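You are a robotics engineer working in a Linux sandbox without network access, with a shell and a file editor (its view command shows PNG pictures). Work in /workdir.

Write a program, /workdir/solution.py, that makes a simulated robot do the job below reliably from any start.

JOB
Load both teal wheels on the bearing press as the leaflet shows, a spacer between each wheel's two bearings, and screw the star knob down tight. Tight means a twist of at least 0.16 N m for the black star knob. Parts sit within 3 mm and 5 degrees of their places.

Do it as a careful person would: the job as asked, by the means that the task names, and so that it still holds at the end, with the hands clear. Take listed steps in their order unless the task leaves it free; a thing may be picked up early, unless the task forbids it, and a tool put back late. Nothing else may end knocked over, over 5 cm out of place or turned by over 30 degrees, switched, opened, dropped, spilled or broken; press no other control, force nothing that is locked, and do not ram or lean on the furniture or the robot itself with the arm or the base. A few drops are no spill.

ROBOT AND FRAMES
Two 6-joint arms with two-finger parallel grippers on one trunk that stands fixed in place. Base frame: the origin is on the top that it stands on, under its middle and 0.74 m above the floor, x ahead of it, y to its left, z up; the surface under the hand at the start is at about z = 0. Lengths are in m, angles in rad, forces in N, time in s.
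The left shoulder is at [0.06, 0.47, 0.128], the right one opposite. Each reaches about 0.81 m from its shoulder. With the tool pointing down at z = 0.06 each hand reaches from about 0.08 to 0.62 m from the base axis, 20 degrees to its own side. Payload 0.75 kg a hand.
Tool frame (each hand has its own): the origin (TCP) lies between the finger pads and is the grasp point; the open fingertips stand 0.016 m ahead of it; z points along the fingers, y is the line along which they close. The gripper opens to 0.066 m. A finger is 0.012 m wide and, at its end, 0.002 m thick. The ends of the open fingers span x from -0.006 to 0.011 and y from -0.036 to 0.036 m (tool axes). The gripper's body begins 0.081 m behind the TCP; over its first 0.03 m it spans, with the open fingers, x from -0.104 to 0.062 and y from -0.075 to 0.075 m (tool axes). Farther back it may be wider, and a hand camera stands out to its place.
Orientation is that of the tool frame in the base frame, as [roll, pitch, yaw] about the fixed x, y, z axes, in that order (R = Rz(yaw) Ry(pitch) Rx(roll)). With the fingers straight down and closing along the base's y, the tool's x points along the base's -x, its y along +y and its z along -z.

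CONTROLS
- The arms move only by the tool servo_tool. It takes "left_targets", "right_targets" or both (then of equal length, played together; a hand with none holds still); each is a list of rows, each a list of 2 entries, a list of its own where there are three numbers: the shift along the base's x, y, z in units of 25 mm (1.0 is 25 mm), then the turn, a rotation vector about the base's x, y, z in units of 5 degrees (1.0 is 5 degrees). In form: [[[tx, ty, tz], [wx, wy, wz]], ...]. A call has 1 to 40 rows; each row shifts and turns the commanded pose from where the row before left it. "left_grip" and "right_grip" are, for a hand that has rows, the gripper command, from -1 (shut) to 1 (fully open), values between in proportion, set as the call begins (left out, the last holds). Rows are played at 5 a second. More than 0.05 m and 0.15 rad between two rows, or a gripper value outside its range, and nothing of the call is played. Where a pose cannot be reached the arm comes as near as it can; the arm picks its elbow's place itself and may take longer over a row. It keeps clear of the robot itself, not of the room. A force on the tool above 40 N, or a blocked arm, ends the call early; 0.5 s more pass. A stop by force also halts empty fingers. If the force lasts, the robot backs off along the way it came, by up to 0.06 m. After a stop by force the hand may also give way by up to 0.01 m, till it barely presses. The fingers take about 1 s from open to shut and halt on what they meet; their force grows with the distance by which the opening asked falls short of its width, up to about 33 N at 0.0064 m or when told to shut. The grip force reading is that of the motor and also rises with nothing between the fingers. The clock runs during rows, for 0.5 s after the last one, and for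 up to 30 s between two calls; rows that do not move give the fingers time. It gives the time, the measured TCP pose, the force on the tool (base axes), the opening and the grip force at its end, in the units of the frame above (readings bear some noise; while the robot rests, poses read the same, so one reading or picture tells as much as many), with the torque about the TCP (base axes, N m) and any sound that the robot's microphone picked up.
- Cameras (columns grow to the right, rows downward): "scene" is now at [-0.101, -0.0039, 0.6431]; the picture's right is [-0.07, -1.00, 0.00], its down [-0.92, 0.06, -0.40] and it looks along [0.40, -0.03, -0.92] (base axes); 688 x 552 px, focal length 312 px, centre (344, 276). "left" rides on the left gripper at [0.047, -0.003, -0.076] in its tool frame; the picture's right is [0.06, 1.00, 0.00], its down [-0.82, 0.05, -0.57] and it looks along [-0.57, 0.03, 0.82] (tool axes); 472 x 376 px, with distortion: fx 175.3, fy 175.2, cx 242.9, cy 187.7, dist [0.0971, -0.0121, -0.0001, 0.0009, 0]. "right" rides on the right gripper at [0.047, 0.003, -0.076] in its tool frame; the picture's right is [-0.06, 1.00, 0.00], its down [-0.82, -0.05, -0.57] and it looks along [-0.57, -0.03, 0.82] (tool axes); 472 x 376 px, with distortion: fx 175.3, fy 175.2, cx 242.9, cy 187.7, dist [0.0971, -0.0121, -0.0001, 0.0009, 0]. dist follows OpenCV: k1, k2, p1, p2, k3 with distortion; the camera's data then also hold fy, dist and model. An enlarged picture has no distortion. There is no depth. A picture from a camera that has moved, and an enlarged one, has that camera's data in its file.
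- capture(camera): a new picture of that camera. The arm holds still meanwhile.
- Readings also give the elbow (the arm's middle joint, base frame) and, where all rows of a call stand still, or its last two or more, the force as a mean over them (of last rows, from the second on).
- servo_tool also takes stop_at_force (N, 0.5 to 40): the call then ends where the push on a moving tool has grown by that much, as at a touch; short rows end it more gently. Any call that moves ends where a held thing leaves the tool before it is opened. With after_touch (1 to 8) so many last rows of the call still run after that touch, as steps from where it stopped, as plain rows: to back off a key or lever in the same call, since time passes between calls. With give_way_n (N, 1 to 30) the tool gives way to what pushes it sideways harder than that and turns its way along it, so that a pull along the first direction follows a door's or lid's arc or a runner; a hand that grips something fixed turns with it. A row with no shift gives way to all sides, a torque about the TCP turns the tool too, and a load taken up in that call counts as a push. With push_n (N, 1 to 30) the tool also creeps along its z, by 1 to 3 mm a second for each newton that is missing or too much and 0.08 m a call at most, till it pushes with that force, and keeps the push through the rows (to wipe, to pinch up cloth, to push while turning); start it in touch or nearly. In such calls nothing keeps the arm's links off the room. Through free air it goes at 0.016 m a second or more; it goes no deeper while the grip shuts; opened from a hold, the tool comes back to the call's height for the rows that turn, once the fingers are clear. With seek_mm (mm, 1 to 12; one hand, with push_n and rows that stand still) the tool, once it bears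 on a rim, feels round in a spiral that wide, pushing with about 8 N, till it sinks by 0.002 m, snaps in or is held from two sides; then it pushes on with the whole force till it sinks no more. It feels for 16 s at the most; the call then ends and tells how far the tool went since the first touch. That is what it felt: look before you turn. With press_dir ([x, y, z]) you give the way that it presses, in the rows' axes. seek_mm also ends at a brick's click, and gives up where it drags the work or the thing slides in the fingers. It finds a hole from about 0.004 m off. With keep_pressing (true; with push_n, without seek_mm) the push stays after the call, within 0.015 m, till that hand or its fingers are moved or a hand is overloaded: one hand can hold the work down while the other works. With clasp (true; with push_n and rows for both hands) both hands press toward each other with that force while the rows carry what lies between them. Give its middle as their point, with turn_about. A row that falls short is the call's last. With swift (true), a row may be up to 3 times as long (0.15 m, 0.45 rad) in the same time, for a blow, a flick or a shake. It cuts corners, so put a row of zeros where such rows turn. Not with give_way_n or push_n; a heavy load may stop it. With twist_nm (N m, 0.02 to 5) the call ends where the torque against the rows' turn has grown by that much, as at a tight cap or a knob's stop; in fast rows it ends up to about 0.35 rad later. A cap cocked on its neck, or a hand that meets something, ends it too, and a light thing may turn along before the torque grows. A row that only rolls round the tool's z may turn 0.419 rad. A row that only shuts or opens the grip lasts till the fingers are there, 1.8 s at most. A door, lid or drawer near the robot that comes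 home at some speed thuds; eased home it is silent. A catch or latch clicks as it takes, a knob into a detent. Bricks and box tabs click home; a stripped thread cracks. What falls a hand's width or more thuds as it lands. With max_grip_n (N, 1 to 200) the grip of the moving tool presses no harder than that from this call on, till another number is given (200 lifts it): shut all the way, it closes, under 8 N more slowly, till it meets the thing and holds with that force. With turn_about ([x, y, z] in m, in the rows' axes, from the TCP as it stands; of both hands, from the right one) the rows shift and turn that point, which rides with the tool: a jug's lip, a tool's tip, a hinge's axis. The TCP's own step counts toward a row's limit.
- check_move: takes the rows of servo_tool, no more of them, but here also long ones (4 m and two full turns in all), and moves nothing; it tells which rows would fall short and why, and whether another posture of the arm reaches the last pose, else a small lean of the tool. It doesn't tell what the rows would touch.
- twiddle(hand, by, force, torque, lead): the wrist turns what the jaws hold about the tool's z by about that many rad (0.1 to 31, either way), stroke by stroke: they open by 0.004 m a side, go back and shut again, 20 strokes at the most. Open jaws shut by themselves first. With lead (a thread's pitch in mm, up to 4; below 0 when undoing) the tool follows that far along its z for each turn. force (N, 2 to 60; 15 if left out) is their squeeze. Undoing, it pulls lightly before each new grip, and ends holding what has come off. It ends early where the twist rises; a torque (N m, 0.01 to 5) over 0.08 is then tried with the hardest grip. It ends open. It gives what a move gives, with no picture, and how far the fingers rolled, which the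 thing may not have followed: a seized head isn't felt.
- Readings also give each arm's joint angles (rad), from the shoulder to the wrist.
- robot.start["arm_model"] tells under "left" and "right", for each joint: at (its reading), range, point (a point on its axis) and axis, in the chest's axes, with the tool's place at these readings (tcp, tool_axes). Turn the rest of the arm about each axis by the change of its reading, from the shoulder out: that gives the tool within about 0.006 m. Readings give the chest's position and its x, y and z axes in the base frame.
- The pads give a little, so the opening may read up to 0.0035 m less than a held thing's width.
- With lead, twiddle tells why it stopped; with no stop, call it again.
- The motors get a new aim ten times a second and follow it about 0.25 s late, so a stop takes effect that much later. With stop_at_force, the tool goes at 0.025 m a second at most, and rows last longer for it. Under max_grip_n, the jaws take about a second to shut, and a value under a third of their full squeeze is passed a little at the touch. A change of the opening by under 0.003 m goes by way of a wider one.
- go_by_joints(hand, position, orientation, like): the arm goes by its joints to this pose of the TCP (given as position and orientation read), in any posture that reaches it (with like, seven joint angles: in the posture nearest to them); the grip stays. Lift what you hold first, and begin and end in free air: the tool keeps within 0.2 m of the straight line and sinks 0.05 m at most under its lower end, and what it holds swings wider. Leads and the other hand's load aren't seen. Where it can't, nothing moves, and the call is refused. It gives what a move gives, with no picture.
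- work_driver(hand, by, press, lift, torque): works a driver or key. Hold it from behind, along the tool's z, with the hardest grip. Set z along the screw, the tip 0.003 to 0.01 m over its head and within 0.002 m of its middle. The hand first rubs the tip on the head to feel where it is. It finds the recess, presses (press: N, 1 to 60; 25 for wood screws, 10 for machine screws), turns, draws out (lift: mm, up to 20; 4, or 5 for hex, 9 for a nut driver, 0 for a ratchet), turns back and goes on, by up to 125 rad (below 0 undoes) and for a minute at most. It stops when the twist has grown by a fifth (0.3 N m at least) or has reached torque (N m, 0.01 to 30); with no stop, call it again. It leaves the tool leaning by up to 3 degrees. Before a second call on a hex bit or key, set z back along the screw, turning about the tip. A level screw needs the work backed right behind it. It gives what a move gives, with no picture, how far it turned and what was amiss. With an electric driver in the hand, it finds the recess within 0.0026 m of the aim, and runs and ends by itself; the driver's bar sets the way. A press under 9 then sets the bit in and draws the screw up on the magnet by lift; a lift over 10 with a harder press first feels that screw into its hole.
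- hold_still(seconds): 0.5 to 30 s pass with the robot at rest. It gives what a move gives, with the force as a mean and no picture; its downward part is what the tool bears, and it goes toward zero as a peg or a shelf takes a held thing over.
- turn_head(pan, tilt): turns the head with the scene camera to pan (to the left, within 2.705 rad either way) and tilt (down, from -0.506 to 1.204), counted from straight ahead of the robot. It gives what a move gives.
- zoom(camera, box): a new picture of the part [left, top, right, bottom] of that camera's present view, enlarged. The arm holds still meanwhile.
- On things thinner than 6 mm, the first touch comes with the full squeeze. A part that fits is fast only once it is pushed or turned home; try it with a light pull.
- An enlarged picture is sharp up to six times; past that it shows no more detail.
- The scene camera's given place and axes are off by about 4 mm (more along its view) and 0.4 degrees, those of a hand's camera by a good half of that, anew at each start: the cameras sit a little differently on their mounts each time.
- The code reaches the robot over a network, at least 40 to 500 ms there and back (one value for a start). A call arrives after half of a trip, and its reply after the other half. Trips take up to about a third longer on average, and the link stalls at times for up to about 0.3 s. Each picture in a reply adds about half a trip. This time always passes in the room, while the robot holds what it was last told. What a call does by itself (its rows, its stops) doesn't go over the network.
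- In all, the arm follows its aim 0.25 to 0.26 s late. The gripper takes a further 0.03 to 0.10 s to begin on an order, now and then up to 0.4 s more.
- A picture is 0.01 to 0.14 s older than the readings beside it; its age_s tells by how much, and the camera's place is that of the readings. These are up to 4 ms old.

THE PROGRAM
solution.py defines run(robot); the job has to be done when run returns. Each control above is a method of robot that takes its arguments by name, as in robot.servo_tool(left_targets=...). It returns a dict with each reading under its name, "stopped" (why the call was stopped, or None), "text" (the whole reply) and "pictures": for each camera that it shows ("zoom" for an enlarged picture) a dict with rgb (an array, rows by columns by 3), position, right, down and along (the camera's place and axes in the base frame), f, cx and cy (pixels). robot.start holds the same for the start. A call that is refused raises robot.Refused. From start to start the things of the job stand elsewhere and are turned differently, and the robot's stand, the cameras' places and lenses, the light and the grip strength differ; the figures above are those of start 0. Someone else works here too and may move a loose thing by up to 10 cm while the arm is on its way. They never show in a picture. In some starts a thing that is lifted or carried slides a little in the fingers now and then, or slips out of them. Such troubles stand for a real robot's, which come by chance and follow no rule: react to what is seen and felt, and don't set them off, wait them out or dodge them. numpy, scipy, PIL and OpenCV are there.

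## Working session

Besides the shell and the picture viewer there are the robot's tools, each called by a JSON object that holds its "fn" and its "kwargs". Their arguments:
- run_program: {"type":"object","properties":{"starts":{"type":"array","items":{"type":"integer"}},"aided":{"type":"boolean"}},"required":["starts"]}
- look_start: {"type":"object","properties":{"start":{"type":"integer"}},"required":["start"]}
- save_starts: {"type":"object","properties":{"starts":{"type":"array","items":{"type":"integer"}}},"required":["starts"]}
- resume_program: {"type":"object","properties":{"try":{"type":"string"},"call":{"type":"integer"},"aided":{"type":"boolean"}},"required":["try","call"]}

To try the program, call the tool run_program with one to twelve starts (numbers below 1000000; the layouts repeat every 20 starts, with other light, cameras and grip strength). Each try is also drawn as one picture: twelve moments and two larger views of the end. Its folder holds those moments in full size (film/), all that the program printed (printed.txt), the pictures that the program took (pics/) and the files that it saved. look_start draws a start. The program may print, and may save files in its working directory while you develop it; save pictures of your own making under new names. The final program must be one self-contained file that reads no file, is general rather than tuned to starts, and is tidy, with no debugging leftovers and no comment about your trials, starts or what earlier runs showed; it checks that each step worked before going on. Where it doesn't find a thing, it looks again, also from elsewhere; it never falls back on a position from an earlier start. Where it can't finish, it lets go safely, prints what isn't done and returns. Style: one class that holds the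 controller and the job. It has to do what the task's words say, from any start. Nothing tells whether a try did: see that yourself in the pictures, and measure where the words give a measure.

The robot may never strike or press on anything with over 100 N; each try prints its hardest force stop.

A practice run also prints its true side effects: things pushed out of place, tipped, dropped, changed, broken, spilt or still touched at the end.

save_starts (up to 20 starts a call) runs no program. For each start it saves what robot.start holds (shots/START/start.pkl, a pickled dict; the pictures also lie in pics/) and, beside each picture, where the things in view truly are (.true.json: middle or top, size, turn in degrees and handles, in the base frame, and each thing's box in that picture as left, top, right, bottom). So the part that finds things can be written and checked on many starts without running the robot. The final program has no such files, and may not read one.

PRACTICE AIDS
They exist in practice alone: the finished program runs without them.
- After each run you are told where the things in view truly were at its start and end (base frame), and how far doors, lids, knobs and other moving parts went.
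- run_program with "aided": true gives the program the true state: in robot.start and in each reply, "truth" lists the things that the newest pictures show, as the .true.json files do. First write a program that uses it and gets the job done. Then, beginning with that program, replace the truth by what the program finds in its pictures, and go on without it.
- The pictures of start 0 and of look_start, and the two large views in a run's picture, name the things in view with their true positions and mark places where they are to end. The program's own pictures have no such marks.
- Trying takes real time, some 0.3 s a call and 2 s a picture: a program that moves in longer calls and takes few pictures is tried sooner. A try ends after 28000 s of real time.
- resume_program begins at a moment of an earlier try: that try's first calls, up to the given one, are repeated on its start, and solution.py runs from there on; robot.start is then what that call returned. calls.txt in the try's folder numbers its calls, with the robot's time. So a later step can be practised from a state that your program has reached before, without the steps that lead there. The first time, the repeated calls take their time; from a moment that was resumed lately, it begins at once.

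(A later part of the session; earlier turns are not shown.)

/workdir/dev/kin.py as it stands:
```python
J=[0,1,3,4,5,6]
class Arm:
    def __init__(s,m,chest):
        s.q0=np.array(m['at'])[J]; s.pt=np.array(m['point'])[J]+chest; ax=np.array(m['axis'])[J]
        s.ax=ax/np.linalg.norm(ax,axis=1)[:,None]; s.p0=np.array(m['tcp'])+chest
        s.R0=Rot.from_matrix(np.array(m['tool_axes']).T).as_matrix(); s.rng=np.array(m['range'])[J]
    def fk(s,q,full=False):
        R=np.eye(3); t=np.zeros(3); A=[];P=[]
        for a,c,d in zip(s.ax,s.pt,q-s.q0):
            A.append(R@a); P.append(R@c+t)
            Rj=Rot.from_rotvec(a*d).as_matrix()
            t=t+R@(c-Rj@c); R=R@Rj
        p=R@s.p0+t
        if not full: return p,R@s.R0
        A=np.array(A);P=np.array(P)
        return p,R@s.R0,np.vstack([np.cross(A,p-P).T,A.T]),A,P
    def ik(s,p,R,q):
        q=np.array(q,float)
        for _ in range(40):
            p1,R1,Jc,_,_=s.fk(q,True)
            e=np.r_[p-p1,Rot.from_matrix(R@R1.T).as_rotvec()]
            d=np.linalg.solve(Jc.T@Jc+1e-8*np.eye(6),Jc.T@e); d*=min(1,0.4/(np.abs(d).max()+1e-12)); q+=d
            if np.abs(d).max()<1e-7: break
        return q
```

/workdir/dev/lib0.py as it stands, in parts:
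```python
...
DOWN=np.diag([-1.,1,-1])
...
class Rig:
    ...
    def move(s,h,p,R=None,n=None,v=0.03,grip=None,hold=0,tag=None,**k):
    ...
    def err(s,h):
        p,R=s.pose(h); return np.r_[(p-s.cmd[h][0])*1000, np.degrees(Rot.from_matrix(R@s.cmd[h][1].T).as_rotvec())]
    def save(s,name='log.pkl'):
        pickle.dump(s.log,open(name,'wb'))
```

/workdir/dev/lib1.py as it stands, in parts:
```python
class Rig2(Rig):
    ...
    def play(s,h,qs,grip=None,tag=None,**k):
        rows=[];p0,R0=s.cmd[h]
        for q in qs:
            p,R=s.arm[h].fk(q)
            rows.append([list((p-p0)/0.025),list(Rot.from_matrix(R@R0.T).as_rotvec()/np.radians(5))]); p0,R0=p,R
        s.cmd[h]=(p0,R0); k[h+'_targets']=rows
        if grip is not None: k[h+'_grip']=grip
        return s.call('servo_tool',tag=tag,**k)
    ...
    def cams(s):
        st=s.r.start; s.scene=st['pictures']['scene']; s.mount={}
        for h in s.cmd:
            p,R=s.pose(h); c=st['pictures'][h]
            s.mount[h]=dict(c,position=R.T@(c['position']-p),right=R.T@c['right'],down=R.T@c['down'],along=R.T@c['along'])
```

```bash
cd /workdir; d=$(ls -d runs/* | tail -1); echo $d; ls $d/pics | grep png; grep . $d/printed.txt
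```

```text
runs/004_start0
000_left.png
000_right.png
000_scene.png
010_left.png
011_zoom.png
021_left.png
022_zoom.png
032_left.png
033_zoom.png
043_left.png
045_zoom.png
055_left.png
056_zoom.png
095_zoom.png
bearing
  d [ 0  1  1  0 -1  1] e [ -1.    7.9 -10.4   1.    4.9  -1.6] xyz [-1.1  1.5  0.4] lo [ -4 -14 -18  -4  -1  -4] hi [ 4 17 -1  4  5  3]
  d [ 1 -1  1  1 -1  1] e [-2.6 12.1 -4.9  1.7 -0.5 -4.8] xyz [-1.2  1.1  3.3] lo [ -4  -9 -18  -4  -2  -4] hi [ 2 17 -5  5  5 -1]
  d [-1  1  1  1 -1 -1] e [-0.5  9.  -6.4 -2.6  0.4 -4.9] xyz [-1.2  1.2  1.8] lo [ -4  -9 -18  -4  -1  -8] hi [  2  22 -10   3   5  -1]
  d [-1  1 -1 -1  0 -1] e [ 0.3  3.7 -5.8  3.6 -0.4 -0.9] xyz [ 0.   2.  -0.1] lo [ -4  -9 -23  -1  -1  -9] hi [  2  25 -10   3   5  -1]
  d [ 0  1 -1  1 -1 -1] e [-0.1  0.4 -4.8  1.5  1.1  0.8] xyz [-0.3  1.4 -1.1] lo [ -4  -9 -27  -1   0  -8] hi [  2  25 -10   5   5  -1]
  d [ 0  1 -1  1  1  1] e [ 0.1 -3.1  1.9 -1.4 -1.  -0.8] xyz [-0.1 -0.3 -0.7] lo [ -4  -9 -25  -1   0  -8] hi [  2  22 -10   3   4  -2]
  d [ 0 -1  1 -1 -1 -1] e [-0.7  5.5  0.6  2.7 -1.3 -0.3] xyz [ 0.3 -0.2  2.3] lo [ -4  -5 -25   1  -1  -8] hi [ 2 22 -9  3  4 -2]
pics 1.519221305847168
spacer
  d [-1 -1 -1  1  1 -1] e [ 0.2 -1.6  8.4 -1.5  1.8  0.3] xyz [ 0.9 -2.7  1.8] lo [ -4  -6 -20   1  -1  -8] hi [ 2 22 -9  2  6 -2]
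  d [-1 -1  1 -1 -1 -1] e [ -0.8  15.5   8.   -1.3 -11.9   1.3] xyz [-0.3 -0.4  6.6] lo [ -5  -1 -20   0  -6  -7] hi [ 2 22 -4  2  6 -2]
  d [-1  1  1 -1 -1  1] e [ 2.9 11.2 -3.4 -3.  -7.5  3. ] xyz [-0.8  1.9  2.3] lo [ -2  -1 -20  -2 -11  -7] hi [ 2 27 -7  2  6  1]
  d [ 1  1 -1 -1 -1  1] e [ 1.1  5.3 -2.3  0.6  3.9 -4.8] xyz [0.5 0.  0.9] lo [ -2  -1 -22  -2  -8  -7] hi [ 3 31 -7  2  6 -3]
  d [ 1  1 -1  1  1 -1] e [-0.5 -1.9  2.2 -1.6 -7.6  2. ] xyz [-0.8  0.5  0. ] lo [ -2  -1 -20  -2  -8  -5] hi [ 2 30 -7  1  1 -3]
  d [-1 -1  1 -1 -1  1] e [-0.4 15.4 -1.  -2.6  2.5  2.7] xyz [ 0.1 -1.2  4.1] lo [ -3   4 -20  -4  -6  -5] hi [ 2 30 -8  1  1 -1]
  d [ 0  1 -1 -1  1  1] e [ 1.1 -1.4  1.5 -1.8 -5.3  3.7] xyz [-0.3  0.5  0. ] lo [ -3   4 -19  -5  -6  -5] hi [ 2 29 -8  1 -3  2]
pics 1.29811429977417
drift
  d [ 1 -1 -1 -1  1  1] e [ 0.5  1.3  7.   2.8 -4.8  0.1] xyz [ 1.2 -0.7  2.3] lo [ -3   5 -14  -3  -6  -5] hi [ 3 29 -8  1 -7  2]
  d [ 1 -1  1  1  1  1] e [-1.2  6.  13.5 -1.  -4.3 -2.4] xyz [ 1.3 -3.1  5.2] lo [ -3   9 -14  -3  -6  -5] hi [  2  29  -3   0 -11   0]
  d [-1  1  1 -1 -1 -1] e [ 4.3 13.1 -2.5 -1.2 -7.   9.6] xyz [-0.1  1.7  2.4] lo [  1   9 -14  -4 -11  -1] hi [  2  34  -5   0 -11   0]
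  d [ 1  1 -1 -1 -1  1] e [ 3.6  5.  -0.7  0.  -2.5  7.2] xyz [0.5 0.8 1. ] lo [  1   9 -15  -4 -13  -1] hi [  5  38  -5   0 -11   5]
  d [ 1  1 -1  0 -1  1] e [-0.2  0.2 -0.6 -1.1 -2.  -6.1] xyz [-0.5  0.4 -0.1] lo [  1   9 -15  -4 -14  -1] hi [  5  38  -5   0 -11   0]
  d [ 0  0 -1 -1 -1 -1] e [-0.8 -0.1  0.5  1.1  2.   0.2] xyz [ 0.3 -0.5  0.1] lo [  1   9 -15  -3 -13   0] hi [  5  38  -5   0 -11   0]
  d [-1  0  1  1  1  0] e [-0.8  0.3 -0.3 -0.  -1.9 -0.2] xyz [-0.4  0.3  0. ] lo [  0   9 -15  -3 -13   0] hi [  5  38  -5   0 -12   0]
pics 1.354315996170044
wheel
  d [ 0 -1 -1  0  1  1] e [-4.5  6.7  0.8  1.8  3.4 -6.7] xyz [-0.1 -1.2  1.8] lo [  0  14 -14  -3 -13   0] hi [ 5 38 -5  0 -9 -5]
  d [-1  1 -1 -1  1 -1] e [  1.8 -14.9  -9.6  -1.9  13.4   6.1] xyz [ 0.   0.5 -8.5] lo [  2  14 -19  -5 -13   4] hi [ 5 33 -5  0 -5 -5]
  d [ 1  1  1 -1 -1  1] e [ 0.7 -9.7 -5.5 -1.2  9.1 -0.4] xyz [-0.1  0.2 -5.3] lo [  2  14 -19  -6  -8   4] hi [  5  28 -10   0  -5  -5]
  d [ 1 -1 -1 -1  1  0] e [ 0.2 -9.4 -4.5 -1.2  7.8  4.2] xyz [-0.2  0.  -4.9] lo [  2   9 -23  -7  -8   4] hi [  5  28 -10   0   0  -5]
  d [ 0 -1 -1 -1  1  1] e [ 0.8 -9.6  1.9 -1.9  3.7  5.1] xyz [ 0.7 -0.8 -3.2] lo [  2   5 -21  -8  -8   4] hi [  5  28 -10   0   3  -1]
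  d [ 1 -1  1 -1  1  1] e [ 0.2 -5.2  1.6  1.2 -0.3  1.3] xyz [ 0.4  0.  -1.6] lo [  2   0 -21  -7  -8   4] hi [ 5 28 -8  0  3  0]
  d [ 0 -1  1  1  0  1] e [ 0.8 -4.8  1.4 -6.6  3.9  6.9] xyz [ 0.1 -1.4 -1.5] lo [  2  -3 -21  -7  -8   4] hi [ 5 28 -7 -5  3  5]
pics 1.2999019622802734
rod
  d [ 1 -1 -1 -1  1  1] e [ 3.  -2.2  2.9 -2.5  1.9  2.8] xyz [ 1.3 -0.4  0. ] lo [  2  -5 -19  -9  -8   4] hi [ 8 28 -7 -5  4  7]
  d [ 1  1 -1 -1  1  1] e [ -5.1  -5.2 -21.7  10.4  19.5  -7.6] xyz [-0.4 -0.7 -9.2] lo [  2  -5 -24  -5  -8   4] hi [ 4 24 -7 -5  9  2]
  d [-1 -1 -1  1  1 -1] e [ -4.8  -6.4 -14.8   7.4  16.   -5.5] xyz [-0.6 -1.3 -7.8] lo [ -2 -10 -28  -5  -8   0] hi [ 4 24 -7  0 14  2]
  d [-1 -1 -1  1  1 -1] e [-2.9 -4.3 -2.1  4.1  9.7 -2.9] xyz [ 0.  -1.9 -2.9] lo [ -4 -13 -30  -5  -8  -2] hi [ 4 24 -7  3 19  2]
  d [-1 -1 -1  1  1 -1] e [-0.7  1.8  0.8  1.   5.9  0.1] xyz [ 0.3 -1.2  1.2] lo [ -5 -12 -29  -5  -8  -2] hi [ 4 24 -7  4 23  2]
  d [-1  1  1  1  1  0] e [-0.6 -5.8 -5.9  0.2 -2.8 -5.1] xyz [-0.7  1.1 -4.8] lo [ -5 -12 -29  -5  -8  -2] hi [  4  19 -12   4  21   2]
  d [-1 -1 -1  0 -1 -1] e [ 0.9 -2.7  4.4  1.4  5.9 -2.5] xyz [ 1.4 -1.6 -0.1] lo [ -5 -14 -26  -5  -3  -4] hi [  4  19 -12   4  21   2]
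pics 1.3449883460998535
small
  d [ 1 -1  1  1  1 -1] e [-3.8 -1.5 -1.7  1.7  4.3  0.1] xyz [-1.3 -1.2 -1.3] lo [ -5 -15 -26  -5  -3  -4] hi [  1  19 -13   6  25   2]
  d [-1 -1 -1  1  1  0] e [ 1.5  1.3  1.1 -3.2  0.2 -0.5] xyz [ 0.2 -0.1  1. ] lo [ -4 -14 -25  -5  -3  -4] hi [  1  19 -13   3  25   2]
  d [ 1  1  1 -1  0 -1] e [ 1.6  1.3 -9.4  1.3 -0.6  0.2] xyz [ 0.4  2.  -2.1] lo [ -4 -14 -25  -4  -3  -4] hi [  2  20 -18   3  25   2]
  d [ 1  1 -1  1 -1  0] e [-1.4 -1.9 -2.7  1.3  6.8 -2.8] xyz [-0.1 -1.1 -1.8] lo [ -4 -14 -27  -4   2  -4] hi [  1  19 -18   4  25   2]
  d [-1 -1 -1  1  1 -1] e [ 1.   0.2 -1.7  1.7  2.6 -0.3] xyz [ 0.9  0.1 -0.4] lo [ -3 -14 -29  -4   2  -4] hi [  1  19 -18   6  27   2]
small
  d [ 1  1 -1  1  1  0] e [ 1.2  1.7 -6.  -3.5 -6.2 -2.8] xyz [-0.9  2.1 -0.9] lo [ -3 -14 -33  -4   2  -4] hi [  2  20 -18   3  22   2]
  d [ 1  1 -1 -1 -1 -1] e [ 1.2 -1.  -5.4  0.8 12.6  2.9] xyz [ 1.3 -1.3 -2.1] lo [ -3 -14 -38  -3   6  -2] hi [  3  19 -18   3  22   2]
  d [ 1 -1 -1  1  1  1] e [-1.  -0.6  1.4  3.2  2.1 -1.2] xyz [ 0.3 -0.6  0.1] lo [ -3 -15 -37  -3   6  -2] hi [  2  19 -18   5  24   1]
  d [-1 -1  1  1  1 -1] e [-0.4  4.1 -1.5  0.6 -4.  -1. ] xyz [-0.6  1.1  1.7] lo [ -3 -11 -37  -3   6  -3] hi [  2  19 -19   6  21   1]
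  d [-1  1 -1  1 -1 -1] e [-0.4 -2.6  4.9  0.6  1.8 -0.9] xyz [ 0.3 -1.2  0.1] lo [ -3 -11 -33  -3   8  -4] hi [  2  17 -19   6  21   1]
small
  d [-1 -1  1  1 -1 -1] e [ 1.  -8.2  5.7 -3.2 -0.5 -1. ] xyz [ 0.3 -1.1 -2.6] lo [ -3 -16 -33  -3   7  -4] hi [  2  17 -15   4  21   1]
  d [ 1 -1  1 -1 -1 -1] e [ 0.6 -5.5  8.4  1.3 -6.2 -0.9] xyz [ 0.6 -0.1 -0.4] lo [ -3 -21 -33  -2   3  -5] hi [  2  17 -10   4  21   1]
  d [ 1 -1  1  1 -1 -1] e [-0.3 -4.6  9.8  2.1 -5.   0.6] xyz [ 0.5 -0.6  0.5] lo [ -3 -24 -33  -2  -1  -5] hi [ 2 17 -5  5 21  1]
  d [ 0 -1  1  1 -1  1] e [ 0.7  7.8 -6.1 -2.4  4.4  1. ] xyz [-0.3  0.4  2.3] lo [ -3 -20 -33  -2   2  -5] hi [  2  17 -10   3  21   2]
  d [ 1  1 -1 -1  1  1] e [ 0.5  0.2 -2.4  1.7  3.3 -0.9] xyz [ 0.6 -0.  -0.6] lo [ -3 -20 -35   0   2  -5] hi [  3  18 -10   3  23   1]
small
  d [ 1  1 -1  1  1  1] e [-3.8  3.5  3.6  0.6 -8.6 -5.3] xyz [-2.2  0.5  2.9] lo [ -3 -20 -32   0   2  -5] hi [  0  20 -10   4  18  -3]
  d [-1  1  1  1 -1 -1] e [-1.5  1.8 -0.2 -1.3 -3.8 -0.1] xyz [-1.3  0.4  0.9] lo [ -4 -20 -32   0  -1  -5] hi [  0  22 -10   3  18  -3]
  d [-1  1  0 -1 -1  0] e [ 1.6 -4.7 -0.7  1.7  1.2  0.2] xyz [ 1.2  0.1 -2.7] lo [ -3 -20 -32   1   0  -5] hi [  0  18 -10   3  18  -3]
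  d [ 1 -1 -1  1  1  0] e [ 2.1  4.7  2.  -1.2  2.   0.4] xyz [ 1.  -0.2  3.1] lo [ -3 -16 -30   1   0  -5] hi [  1  18 -10   2  20  -3]
  d [ 1  1  1 -1  1  0] e [-0.   3.6 -8.  -0.6  0.3 -1.7] xyz [-0.6  1.2 -0.5] lo [ -3 -16 -30   0   0  -5] hi [  1  21 -15   2  20  -3]
small
  d [ 1 -1  1 -1 -1  1] e [-0.6 -1.  -0.7  0.6  5.7 -2.1] xyz [ 0.2 -1.1 -0.7] lo [ -3 -17 -30   1   5  -5] hi [  1  21 -15   2  20  -4]
  d [-1 -1 -1  1  1 -1] e [-0.5  0.2 -3.5 -0.2  3.8 -2.1] xyz [-0.2 -0.3 -0.9] lo [ -3 -16 -33   1   5  -6] hi [  1  21 -15   2  23  -4]
  d [-1  0 -1  0  1 -1] e [-0.7  0.2 -3.   0.6  1.3 -2.2] xyz [-0.3  0.1 -0.8] lo [ -3 -16 -35   1   5  -8] hi [  1  21 -15   2  24  -4]
  d [-1  0 -1  1  1 -1] e [-0.8  0.6 -2.   0.6 -0.  -0.1] xyz [-0.4  0.2 -0.3] lo [ -4 -16 -37   1   5  -8] hi [  1  21 -15   2  24  -4]
  d [-1  1 -1  1  0  0] e [ 0.5 -3.8  5.   0.6 -2.7  2.1] xyz [ 0.5 -0.3 -0.5] lo [ -4 -16 -33   1   5  -8] hi [  1  18 -15   3  24  -4]
small
  d [-1  1 -1  1  1 -1] e [ 1.1 -3.8  4.4 -2.3 -8.6  4.4] xyz [-0.2  0.8 -0.7] lo [ -3 -16 -29   1   5  -5] hi [  1  15 -15   1  20  -4]
  d [ 1 -1  1 -1 -1  1] e [ 0.6  2.7  5.3 -0.6 -6.5  2.1] xyz [-0.   0.6  3. ] lo [ -3 -14 -29   0   0  -5] hi [  1  15 -11   1  20  -3]
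  d [ 1  1  1 -1 -1  1] e [ 0.4  3.4 -1.4  0.6 -3.5  2. ] xyz [-0.1  1.1  1.4] lo [ -3 -14 -29   1  -3  -5] hi [  2  18 -12   1  20  -1]
  d [ 0  1 -1  1 -1  1] e [-0.2 -3.8  3.4  1.3  2.6 -3.6] xyz [ 0.6 -1.1 -1. ] lo [ -3 -14 -27   1  -1  -5] hi [  2  15 -12   2  20  -4]
  d [ 0 -1  1  1  1 -1] e [ 0.5  2.6 -7.6  0.1 -0.9 -3.1] xyz [-0.3  1.5 -0.9] lo [ -3 -12 -27   1  -1  -7] hi [  2  15 -17   2  19  -4]
76.3190176486969
```

```bash
cd /workdir; cat > t1.py <<'EOF'
exec(open('dev/lib0.py').read()); exec(open('dev/kin.py').read())
L=pickle.load(open('runs/004_start0/log.pkl','rb'))
s=L[0][2]
A=Arm(s['arm_model']['left'],np.array([0,0,.128]))
np.set_printoptions(precision=1)
for n,k,r in L[1:45]:
    if n!='servo_tool': continue
    q=np.array(r['left_joint angles'])[J]; p,R,Jc,_,_=A.fk(q,True)
    pr=np.array(r['left_position']);Rr=Rot.from_euler('xyz',r['left_orientation']).as_matrix()
    qc=A.ik(*r['cmd']['left'],q); qr=A.ik(pr,Rr,q)
    print(r['time'],len(k['left_targets']),(p-pr)*1000,'cmd-q',(qc-qr)*1000,'dp',(r['cmd']['left'][0]-pr)*1000,'dR',np.degrees(Rot.from_matrix(r['cmd']['left'][1]@Rr.T).as_rotvec()),'F',r['left_wrist_force'])
print(L[5][2]['text'])
EOF
python3 t1.py; head -20 runs/004_start0/calls.txt
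```

```text
2.9 11 [-0.3  0.5 -0.6] cmd-q [ -1.    6.9 -17.4   1.    4.9  -1.6] dp [ 2.1 -3.2  2.1] dR [-0.3 -0.1 -0. ] F [-0.4, 1.7, -1.5]
5.0 7 [ 0.3  0.1 -0.1] cmd-q [ -2.6  13.5 -14.3   1.7   1.4  -5.4] dp [ 2.1 -3.3 -1.2] dR [-0.   0.1 -0.1] F [-0.3, 0.4, 0.1]
7.0 7 [ 0.3  0.5 -0.5] cmd-q [ -1.6  12.8 -17.8  -1.9   2.1  -7.5] dp [ 2.7 -4.1 -0.3] dR [-0.1 -0.2 -0.4] F [-0.6, 0.9, -2.5]
8.8 5 [ 0.2 -0.2  0. ] cmd-q [ -1.    9.9 -19.6   3.3   1.4  -5.4] dp [ 2.  -5.4  1.3] dR [-0.5 -0.  -0.2] F [-1.0, 0.8, -0.9]
10.4 5 [ 0.1 -0.  -0.1] cmd-q [ -1.2   8.1 -20.9   2.7   2.9  -4.1] dp [ 2.3 -5.6  2.4] dR [-0.6 -0.1 -0.1] F [-1.2, 2.9, -1.8]
12.1 5 [ 0.2 -0.1 -0.2] cmd-q [ -1.    4.8 -16.1   0.3   1.3  -5.3] dp [ 2.2 -4.5  2.4] dR [-0.5 -0.2 -0.2] F [1.7, -2.7, -1.8]
13.7 5 [ 0.2 -0.2  0.3] cmd-q [ -1.8  12.1 -16.6   3.8   0.6  -5.2] dp [ 1.8 -4.4 -0.3] dR [-0.3  0.1 -0.1] F [-1.2, 2.1, -1.9]
16.3 7 [ 0.5  0.8 -0.7] cmd-q [-0.9  7.3 -8.6  0.8  3.2 -4.7] dp [ 0.9 -1.6 -0.4] dR [ 0.1  0.1 -0.2] F [2.4, -5.0, 1.1]
18.8 9 [-0.2  0.4  0.1] cmd-q [-1.8 23.7 -6.6  0.3 -9.8 -3.6] dp [ 2.4 -3.1 -4.9] dR [ 0.4  0.2 -0.1] F [-3.4, 4.5, -1.2]
20.8 7 [0.1 0.3 0. ] cmd-q [  1.5  21.8 -15.6  -1.9  -7.8  -1.4] dp [ 3.  -5.1 -2.3] dR [-0.  -0.1 -0.2] F [-1.9, 2.9, -2.2]
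22.5 5 [ 0.2 -0.1  0.2] cmd-q [  0.9  18.3 -15.9   0.5   1.2  -8. ] dp [ 2.  -4.  -1.2] dR [ 0.2  0.1 -0.5] F [0.7, -0.4, -2.7]
24.4 5 [-0.1  0.2  0.2] cmd-q [ -0.3  13.1 -12.3  -1.5  -8.7  -3.1] dp [ 3.1 -4.5 -0.7] dR [-0.3 -0.3 -0.2] F [2.4, -4.4, -2.2]
26.0 5 [-0.1  0.2 -0.2] cmd-q [ -0.4  29.8 -14.6  -3.1  -1.   -1.6] dp [ 2.5 -2.9 -4.8] dR [ 0.8  0.3 -0.2] F [0.2, -0.1, 1.5]
27.6 5 [-0.4 -0.2 -0.4] cmd-q [  1.   15.3 -12.5  -3.4  -7.8   0.5] dp [ 2.9 -4.3 -1.3] dR [-0.2 -0.3 -0.1] F [1.9, -4.7, -2.7]
30.1 7 [-0.   0.4 -0.4] cmd-q [ 0.4 17.5 -6.4  0.5 -9.5 -1.7] dp [ 1.8 -3.3 -3.2] dR [ 0.1  0.1 -0.1] F [-0.2, 1.4, -1.4]
32.0 6 [ 0.2  0.5 -0.2] cmd-q [ -1.2  22.7   2.5  -2.1 -10.8  -4.1] dp [ 1.2 -0.7 -6. ] dR [ 0.8  0.3 -0.2] F [0.3, -1.5, 0.4]
34.0 7 [-0.1  0.  -0.4] cmd-q [  3.9  32.2 -11.1  -2.8 -15.3   6.9] dp [ 2.3 -4.6 -4.7] dR [0.4 0.1 0.1] F [0.0, -1.2, 1.1]
35.7 5 [-0.  -0.2 -0.1] cmd-q [  4.9  26.5 -10.3  -2.  -13.2   6.9] dp [ 1.7 -4.5 -3.7] dR [0.2 0.  0. ] F [-1.2, 2.0, -0.6]
37.4 5 [ 0.1  0.  -0.2] cmd-q [  2.6  23.7 -10.4  -3.1 -13.7  -4. ] dp [ 2.5 -4.4 -3. ] dR [ 0.1 -0.1 -0.5] F [-0.4, 0.2, -2.5]
39.0 5 [-0.3  0.2 -0.4] cmd-q [  1.9  23.5  -9.6  -0.9 -10.5  -0.1] dp [ 1.9 -3.7 -3.1] dR [ 0.2  0.1 -0.1] F [1.1, -1.7, -2.9]
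40.7 5 [-0.   0.2  0.2] cmd-q [  1.9  23.9 -10.2  -1.6 -13.6  -0.4] dp [ 2.4 -4.3 -3.1] dR [ 0.  -0.1 -0.2] F [-1.5, 1.3, -2.7]
43.2 7 [-0.1 -0.1 -0.3] cmd-q [-2.1 30.3 -9.2  0.2 -9.  -6.9] dp [ 2.6 -3.6 -4.5] dR [ 0.6  0.4 -0.3] F [-2.0, 3.3, -1.3]
46.1 11 [-0.3 -0.1  0.4] cmd-q [  4.2  11.1 -19.2  -3.5   2.3   3.5] dp [ 2.9 -4.4  1. ] dR [-0.1 -0.4 -0.1] F [-2.5, 1.2, -1.2]
47.8 5 [ 0. -0. -0.] cmd-q [  3.8  13.9 -17.6  -3.6   0.5  -0.6] dp [ 2.9 -4.2 -0.6] dR [-0.  -0.3 -0.3] F [-2.8, 3.3, -1.7]
49.4 5 [ 0.3 -0.   0.1] cmd-q [  3.6  11.8 -18.8  -4.    1.5   3.9] dp [ 3.2 -4.2  0.6] dR [-0.1 -0.4 -0.1] F [-2.6, 2.3, -1.0]
51.1 5 [ 0.2 -0.1  0.2] cmd-q [  4.2   9.2 -14.1  -5.2  -0.2   4.7] dp [ 2.4 -3.5  0.3] dR [-0.  -0.4 -0.1] F [0.1, -0.1, -1.1]
52.8 5 [0.2 0.  0.2] cmd-q [  3.6  11.2 -13.7  -2.9  -2.7   3. ] dp [ 2.5 -3.9 -0.6] dR [-0.1 -0.3 -0.1] F [1.1, -0.4, -0.5]
54.4 5 [ 0.2 -0.2  0.1] cmd-q [  4.3   9.5 -13.3 -10.2   1.4   9.1] dp [ 2.6 -2.5 -0. ] dR [ 0.3 -0.5  0.1] F [2.7, -2.8, 1.2]
56.9 7 [-0.   0.1  0.5] cmd-q [  6.5  10.2 -11.2  -8.5  -0.6   7.4] dp [ 1.7 -3.  -0.7] dR [ 0.3 -0.4 -0. ] F [0.9, -0.5, 0.2]
60.2 13 [ 0.  -0.1  0.4] cmd-q [ -0.4   6.2 -34.6   3.3  17.7  -1.9] dp [ 0.4 -2.4  7. ] dR [-0.6 -0.  -0.1] F [3.0, -5.3, 1.0]
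62.0 5 [ 0.  -0.1 -0.1] cmd-q [ -2.1   3.  -30.2   2.8  16.6  -2.2] dp [ 1.1 -1.4  7.4] dR [-0.6 -0.1 -0. ] F [0.6, -2.9, -0.8]
63.6 5 [-0.2 -0.1 -0.9] cmd-q [ -2.1   2.7 -19.9   1.9  12.8  -1.8] dp [ 0.9 -0.4  4.5] dR [-0.3  0.   0. ] F [3.4, -11.8, 4.2]
65.2 5 [ 0.4 -0.  -0.5] cmd-q [ -1.    7.1 -17.9   0.4  11.4   0. ] dp [ 0.8 -0.7  1.6] dR [0.  0.  0.1] F [4.2, -9.3, 4.3]
67.0 5 [-0.1  0.3 -0.4] cmd-q [ -1.2   0.2 -24.2   0.    5.   -5.1] dp [ 1.6 -2.5  7.1] dR [-1.  -0.4 -0.2] F [-3.3, 7.0, -4.8]
68.6 5 [0.5 0.2 0.1] cmd-q [ -0.    1.  -16.2   1.3  12.6  -2.6] dp [-0.2 -0.2  4.3] dR [-0.2  0.  -0.2] F [3.5, -8.1, 2.3]
time: 10.4
left_position: [0.2057, 0.1114, 0.0639]
left_orientation: [3.138, 0.0, 3.14]
left_wrist_force: [-1.2, 2.9, -1.8]
left_torque: [-0.2, -0.09, 0.01]
left_finger_gap: 0.0658
left_grip_force: 0.1
left_joint angles: [1.185, 0.223, 0.0, 1.848, 0.0, 1.073, 1.183]
left_elbow: [0.1077, 0.3531, 0.4088]
right_position: [0.3354, -0.2488, 0.2811]
right_orientation: [-3.131, -0.012, -3.138]
right_wrist_force: [-0.5, 0.4, 0.0]
right_torque: [0.02, 0.0, 0.0]
right_finger_gap: 0.066
right_grip_force: 0.1
right_joint angles: [0.677, 0.005, 0.0, 1.388, 0.0, 1.765, 0.672]
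right_elbow: [0.1092, -0.434, 0.4286]
left joints allow a turn about the tool's z of: [4.189, -1.745]
chest position: [-0.0002, 0.0001, 0.128]
chest axes: [[1.0, 0.0, 0.0], [0.0, 1.0, 0.0], [0.0, 0.0, 1.0]]
head pan, tilt: [-0.066, 1.162]
1 2.9 s servo_tool
2 5.0 s servo_tool
3 7.0 s servo_tool
4 8.8 s servo_tool
5 10.4 s servo_tool
6 12.1 s servo_tool
7 13.7 s servo_tool
8 13.9 s capture
9 14.1 s zoom
10 16.3 s servo_tool
11 18.8 s servo_tool
12 20.8 s servo_tool
13 22.5 s servo_tool
14 24.4 s servo_tool
15 26.0 s servo_tool
16 27.6 s servo_tool
17 27.8 s capture
18 28.0 s zoom
19 30.1 s servo_tool
20 32.0 s servo_tool
```

```bash
cd /workdir; cat > dev/e3.py <<'EOF'
def run(robot):
    g=Rig2(robot); g.cams(); h='left'; A=g.arm[h]
    np.set_printoptions(precision=1)
    def show(t):
        q=g.q(h); qc=A.ik(*g.cmd[h],q)
        print(f'{t:12s}',g.last['time'],'cmd-q',(qc-q)*1000,'err',g.err(h),g.last[h+'_wrist_force'])
    def degauss(sg=1):
        q=A.ik(*g.cmd[h],g.q(h)); amp=np.array([8,28,28,10,12,10])*1e-3*sg
        qs=[]
        for i in range(19):
            qs+=[q+amp*(1-i/19)*(-1)**i]*2
        g.play(h,qs+[q]); show('degauss')
    p=np.array([0.25,0.05,0.18])
    g.move(h,p,DOWN); show('arr')
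    degauss(); degauss(-1); degauss()
    for P in ([0.206,0.23,0.08],[0.331,0.19,0.1],[0.25,-0.02,0.17],p):
        g.move(h,P); show('move'); degauss(); degauss(-1)
    q=A.ik(*g.cmd[h],g.q(h))
    for j in range(6):
        for sg in (1,-1):
            e=np.eye(6)[j]*sg
            g.play(h,[q+e*0.04]*3); show(f'j{j} {sg}')
            g.play(h,[q+e*0.04]*5); show(f'  hold')
            g.play(h,[q]*3); show(f'  back')
    degauss(); degauss(-1)
    g.save()
    print(' \n'*1500)
EOF
cat dev/lib0.py dev/kin.py dev/lib1.py dev/e3.py > solution.py
```

```text
(no output)
```

{"fn": "run_program", "kwargs": {"starts": [0]}}

```text
start 0: the program ran to its end; ended at 169 s after 54 calls; force stops 0; side effects: none; picture: runs/005_start0/film.png
truly, at the start (base frame, m): bearing press middle [0.251, -0.02, 0.071], turned -90.0 degrees; blue sealed bearing middle [0.206, 0.11, 0.026], turned -90.0 degrees; bearing spacer middle [0.206, 0.23, 0.027], turned -90.0 degrees; teal stunt wheel middle [0.331, 0.19, 0.042], turned -90.0 degrees; blue sealed bearing middle [0.206, 0.17, 0.026], turned -90.0 degrees; red press drift middle [0.179, 0.271, 0.019], turned -61.0 degrees; blue sealed bearing middle [0.206, -0.15, 0.026], turned -90.0 degrees; bearing spacer middle [0.206, -0.27, 0.027], turned -90.0 degrees; teal stunt wheel middle [0.331, -0.23, 0.042], turned -90.0 degrees; blue sealed bearing middle [0.206, -0.21, 0.026], turned -90.0 degrees; red press drift middle [0.108, -0.29, 0.007], turned 45.0 degrees; black star knob middle [0.281, -0.34, 0.026], turned -90.0 degrees; wheel press kit board middle [0.311, -0.02, 0.018], turned -90.0 degrees; wheel press leaflet middle [0.582, -0.056, 0.133], turned -91.0 degrees; threadlock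 dropper middle [0.326, -0.56, 0.039], turned 90.0 degrees; purple stunt peg middle [0.416, -0.56, 0.025], turned 90.0 degrees
truly, at the end (base frame, m): bearing press middle [0.251, -0.02, 0.071], turned -90.0 degrees; blue sealed bearing middle [0.206, 0.11, 0.026], turned -90.0 degrees; bearing spacer middle [0.206, 0.23, 0.027], turned -90.0 degrees; teal stunt wheel middle [0.331, 0.19, 0.042], turned -90.0 degrees; blue sealed bearing middle [0.206, 0.17, 0.026], turned -90.0 degrees; red press drift middle [0.179, 0.271, 0.019], turned -61.0 degrees; blue sealed bearing middle [0.206, -0.15, 0.026], turned -90.0 degrees; bearing spacer middle [0.206, -0.27, 0.027], turned -90.0 degrees; teal stunt wheel middle [0.331, -0.23, 0.042], turned -90.0 degrees; blue sealed bearing middle [0.206, -0.21, 0.026], turned -90.0 degrees; red press drift middle [0.108, -0.29, 0.007], turned 45.0 degrees; black star knob middle [0.281, -0.34, 0.026], turned -90.0 degrees; wheel press kit board middle [0.311, -0.02, 0.018], turned -90.0 degrees; wheel press leaflet middle [0.582, -0.056, 0.133], turned -91.0 degrees; threadlock dropper middle [0.326, -0.56, 0.039], turned 90.0 degrees; purple stunt peg middle [0.416, -0.56, 0.025], turned 90.0 degrees
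```

```bash
cd /workdir; d=$(ls -d runs/* | tail -1); echo $d; grep '[a-z]' $d/printed.txt
```

```text
runs/005_start0
arr          1.5 cmd-q [ 1.5  8.   6.   0.9 -6.4  5.1] err [ 0.6  0.8  5.5 -0.4 -0.2 -0.2] [0.8, -0.7, 3.6]
degauss      9.9 cmd-q [ -1.3   0.7 -17.8   0.8   8.   -4.9] err [-1.3  1.8 -5.   0.5  0.2  0.2] [1.7, -3.2, 0.8]
degauss      18.4 cmd-q [ -1.4   0.5 -14.5   3.4   3.9  -1.9] err [-0.9  2.1 -4.1  0.6  0.1  0. ] [0.7, -1.6, -1.3]
degauss      26.9 cmd-q [ -1.3   0.8 -15.6   0.9   8.   -1.7] err [-1.1  1.4 -4.3  0.4  0.1  0. ] [0.6, 1.7, -2.9]
move         29.1 cmd-q [  0.3  11.5   1.8  -3.7 -15.8   2.7] err [-1.5  1.4  3.7  0.   0.2 -0. ] [3.1, -6.3, 0.8]
degauss      37.6 cmd-q [  1.8  23.1 -11.   -2.6  -4.6   4.7] err [-1.9  3.2  3.6 -0.4 -0.1 -0.1] [-0.5, 0.3, -0.8]
degauss      46.0 cmd-q [  2.   23.6 -12.6  -2.6  -3.4   2.7] err [-2.   3.5  3.3 -0.4 -0.1  0. ] [1.0, -0.7, 1.2]
move         47.7 cmd-q [  2.8  26.1 -28.4  -4.2   6.3   5.1] err [-4.6  5.2  2.2 -0.3  0.  -0. ] [-5.8, 5.0, -1.9]
degauss      56.2 cmd-q [  2.6  10.8 -14.4  -4.3   4.8   4.8] err [-2.1  2.5  0.2 -0.2  0.1 -0. ] [2.3, -2.0, 0.5]
degauss      64.6 cmd-q [  2.5  12.2 -17.1  -5.7   0.3   4.1] err [-3.5  3.5  0.  -0.   0.4  0. ] [0.4, 0.1, -0.1]
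move         66.9 cmd-q [ -3.3  21.8 -41.7   1.7  21.1   0.4] err [-2.6  2.8 -1.  -0.  -0.1 -0.2] [-5.3, 13.3, -4.0]
degauss      75.4 cmd-q [ -1.5   1.3 -19.2   3.1   4.5   2.5] err [-1.   2.1 -5.   0.8  0.1 -0.2] [-3.9, 10.3, -5.1]
degauss      83.9 cmd-q [ -2.2   5.2 -16.9   3.2   9.   -3.4] err [-0.9  0.9 -2.3  0.2 -0.1  0.1] [2.0, -4.0, 1.9]
move         85.1 cmd-q [ -4.3 -14.1  -0.    2.4   1.4  -4.8] err [-1.  -1.5 -6.5  0.7  0.2  0. ] [5.2, -11.3, 2.1]
degauss      93.6 cmd-q [-1.3 -0.6 -7.7  3.5  0.5 -5. ] err [-0.5  1.4 -2.6  0.5  0.   0.2] [-2.4, 4.2, -3.0]
degauss      102.2 cmd-q [-0.9 -3.1 -8.2 -0.4  7.2 -2.5] err [-0.5 -0.1 -3.9  0.2  0.1  0.1] [3.8, -8.4, 3.4]
j0 1         103.4 cmd-q [-1.3 -2.7 -7.6  0.7 -1.  -2.7] err [-1.1  1.4 -3.5  0.6  0.2  0.1] [-0.2, -1.0, -0.9]
  hold       105.1 cmd-q [-1.  -1.6 -8.5 -0.1  0.7 -2.4] err [-1.1  1.3 -3.3  0.5  0.2  0.1] [1.2, -1.2, -0.8]
  back       106.4 cmd-q [-3.1 -4.2 -4.8  1.3  1.3 -1.6] err [-1.3 -0.  -3.4  0.4  0.1 -0.1] [1.5, -4.5, 1.3]
j0 -1        107.6 cmd-q [-3.6 -4.2 -5.3  2.5 -1.  -2.3] err [-1.5  0.5 -3.5  0.6  0.1 -0.1] [2.1, -3.7, -0.1]
  hold       109.3 cmd-q [-3.4 -3.1 -6.3  1.7  0.7 -2. ] err [-1.5  0.4 -3.3  0.5  0.1 -0.1] [1.8, -3.0, 0.3]
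  back       110.5 cmd-q [-2.3 -2.8 -6.1  1.7  0.2 -3.9] err [-1.1  0.7 -3.1  0.5  0.1  0.1] [1.1, -3.4, 0.7]
j1 1         111.7 cmd-q [-3.6 11.2 -6.9  3.7  2.7 -5.2] err [-1.4  0.9  3.2 -0.3 -0.4  0.1] [-2.6, 3.1, 0.0]
  hold       113.4 cmd-q [-3.6 11.2 -7.4  3.7  3.3 -5.2] err [-1.4  0.9  3.  -0.3 -0.4  0.1] [-1.7, 2.1, 1.1]
  back       114.6 cmd-q [ -2.6 -17.2  -6.3   2.8   0.   -4.3] err [-0.8  0.2 -9.8  1.3  0.4  0.1] [2.0, -4.7, -2.5]
j1 -1        115.9 cmd-q [ -2.7 -16.5  -6.9   2.7  -0.5  -4.3] err [-0.8  0.1 -9.7  1.3  0.4  0.1] [2.7, -5.9, -1.2]
  hold       117.5 cmd-q [ -2.2 -15.6  -6.6   1.8   0.2  -3.8] err [-0.7 -0.  -9.2  1.2  0.4  0.1] [2.3, -5.4, -1.2]
  back       118.8 cmd-q [-2.1 11.5 -7.3  2.3  3.  -3.7] err [-1.1  1.2  3.1 -0.3 -0.3  0.1] [-3.0, 5.1, -0.8]
j2 1         120.0 cmd-q [-2.6 10.6 -1.2  2.2  3.6 -4.2] err [-0.7 -0.3  4.4 -0.6 -0.4  0.1] [-0.2, -0.6, 3.0]
  hold       121.7 cmd-q [-2.5 10.9 -2.9  2.2  5.  -4.1] err [-0.7 -0.2  4.  -0.6 -0.4  0.1] [-0.1, 0.5, 1.5]
  back       122.9 cmd-q [ -2.4   9.1 -16.3   2.3   2.1  -4. ] err [-2.   2.9 -0.7  0.3  0.   0.1] [-3.8, 8.0, -4.5]
j2 -1        124.2 cmd-q [-2.9  6.8 -4.9  1.8 -4.3 -4.2] err [-1.8  1.7  1.6  0.2 -0.   0.1] [-4.3, 10.6, -4.4]
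  hold       125.8 cmd-q [-3.1  7.  -4.5  2.4 -3.5 -5.4] err [-1.7  1.5  1.8  0.1 -0.1  0.1] [-4.3, 10.2, -3.2]
  back       127.0 cmd-q [-2.9  6.5  7.3  2.9 -3.1 -4.6] err [-0.5 -0.8  5.2 -0.5 -0.4  0.1] [1.3, -2.9, 2.9]
j3 1         128.3 cmd-q [-2.5  5.6  2.2  4.2 -1.3 -3.6] err [-0.3 -0.   3.2 -0.2 -0.4  0.1] [2.0, -4.4, 3.1]
  hold       129.9 cmd-q [-2.4  6.   0.7  4.2 -0.2 -3.4] err [-0.3  0.1  2.9 -0.2 -0.4  0.1] [1.6, -3.4, 3.2]
  back       131.2 cmd-q [-2.4  6.7 -1.4  2.3  1.8 -4. ] err [-0.7 -0.   2.7 -0.3 -0.3  0.1] [1.9, -4.6, 3.3]
j3 -1        132.4 cmd-q [-1.7  6.5 -1.8 -0.6  0.4 -2.3] err [-1.1  0.2  2.4 -0.3 -0.1  0. ] [1.0, -0.3, 1.7]
  hold       134.1 cmd-q [-2.6  5.9 -1.6  1.2 -0.8 -4.4] err [-1.2  0.3  2.2 -0.2 -0.1  0.1] [0.0, -0.8, 0.6]
  back       135.3 cmd-q [-2.7  5.3 -0.8  3.1  0.8 -4.4] err [-0.7 -0.   2.2 -0.2 -0.3  0.1] [1.7, -4.5, 2.8]
j4 1         136.6 cmd-q [-2.1  5.8 -5.6  2.7 11.8 -3.6] err [-0.  -1.   0.9 -0.6 -0.4  0.1] [2.6, -4.3, 2.7]
  hold       138.2 cmd-q [-2.3  6.  -6.5  3.1 11.6 -3.8] err [-0.1 -0.8  0.7 -0.5 -0.4  0.1] [2.3, -3.6, 1.7]
  back       139.5 cmd-q [-2.3  5.9 -6.8  2.5  0.2 -4. ] err [-1.2  1.3  0.7  0.1 -0.1  0.1] [0.3, -0.5, 1.0]
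j4 -1        140.7 cmd-q [-3.   7.  -8.5  2.7 -0.5 -4.4] err [-1.7  1.7  0.6  0.2 -0.1  0.1] [0.7, -0.8, 1.3]
  hold       142.4 cmd-q [-3.   7.  -8.8  2.7 -0.1 -4.4] err [-1.7  1.7  0.5  0.2 -0.1  0.1] [0.9, -1.0, 1.2]
  back       143.7 cmd-q [-1.7  6.4 -8.2 -0.4  9.9 -3.3] err [-0.8 -0.3  0.5 -0.4 -0.2  0.1] [1.3, -2.8, 1.4]
j5 1         144.9 cmd-q [-2.8  5.8 -7.9  2.4  1.4  0.6] err [-1.4  1.2  0.3  0.1 -0.1 -0.2] [-1.8, 5.5, -3.0]
  hold       146.5 cmd-q [-2.7  5.3 -6.8  2.4  0.8  0.7] err [-1.3  1.1  0.4  0.1 -0.1 -0.2] [-2.4, 4.2, -1.8]
  back       147.8 cmd-q [-2.7  5.4 -7.2  2.5  1.2 -6.3] err [-1.3  1.1  0.3  0.1 -0.1  0.2] [-0.1, -0.9, 2.1]
j5 -1        149.0 cmd-q [-2.7  5.4 -7.6  2.5  1.7 -8.2] err [-1.3  1.1  0.2  0.1 -0.1  0.3] [-1.3, 0.5, 0.6]
  hold       150.7 cmd-q [-2.7  5.4 -8.   2.5  2.  -8.2] err [-1.3  1.1  0.1  0.1 -0.1  0.3] [0.9, 0.7, 1.1]
  back       152.0 cmd-q [-2.7  5.3 -7.9  2.5  1.9  0.8] err [-1.3  1.1  0.1  0.1 -0.1 -0.2] [-1.2, 2.0, -0.5]
degauss      160.5 cmd-q [ -1.6  -0.1 -10.9   2.3   5.9  -3.2] err [-0.7  0.9 -3.3  0.3  0.   0.1] [2.4, -4.5, 1.8]
degauss      168.9 cmd-q [-1.6 -1.2 -7.8  0.5  3.1 -5.2] err [-1.   0.6 -2.9  0.3  0.1  0.2] [2.4, -2.7, 0.0]
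```

```bash
cd /workdir; cat > mont.py <<'EOF'
import sys
from PIL import Image, ImageDraw
def mont(files,out,cols=3,w=472):
    ims=[Image.open(f).convert('RGB') if isinstance(f,str) else Image.fromarray(f) for f in files]
    ims=[i.resize((w,int(i.height*w/i.width)),Image.LANCZOS) if i.width!=w else i for i in ims]
    h=max(i.height for i in ims); rows=(len(ims)+cols-1)//cols
    W=Image.new('RGB',(w*cols,h*rows))
    for k,i in enumerate(ims):
        W.paste(i,((k%cols)*w,(k//cols)*h))
        if isinstance(files[k],str): ImageDraw.Draw(W).text(((k%cols)*w+3,(k//cols)*h+3),files[k].split('/')[-1],fill=(255,255,0))
    W.save(out)
if __name__=='__main__':
    mont(sys.argv[3:],'m.png',int(sys.argv[1]),int(sys.argv[2]))
EOF
d=runs/004_start0/pics; python3 mont.py 4 472 $d/010_left.png $d/011_zoom.png $d/021_left.png $d/022_zoom.png $d/032_left.png $d/033_zoom.png $d/043_left.png $d/045_zoom.png $d/055_left.png $d/056_zoom.png $d/095_zoom.png; cat $d/011_zoom.json
```

```text
{"position": [0.1589, 0.1072, 0.1432], "right": [-0.0573, 0.9984, -0.0044], "down": [0.8152, 0.0493, 0.5772], "along": [0.5765, 0.0295, -0.8166], "f": 925.3, "cx": 231.8, "cy": 394.0, "age_s": 0.022}
```

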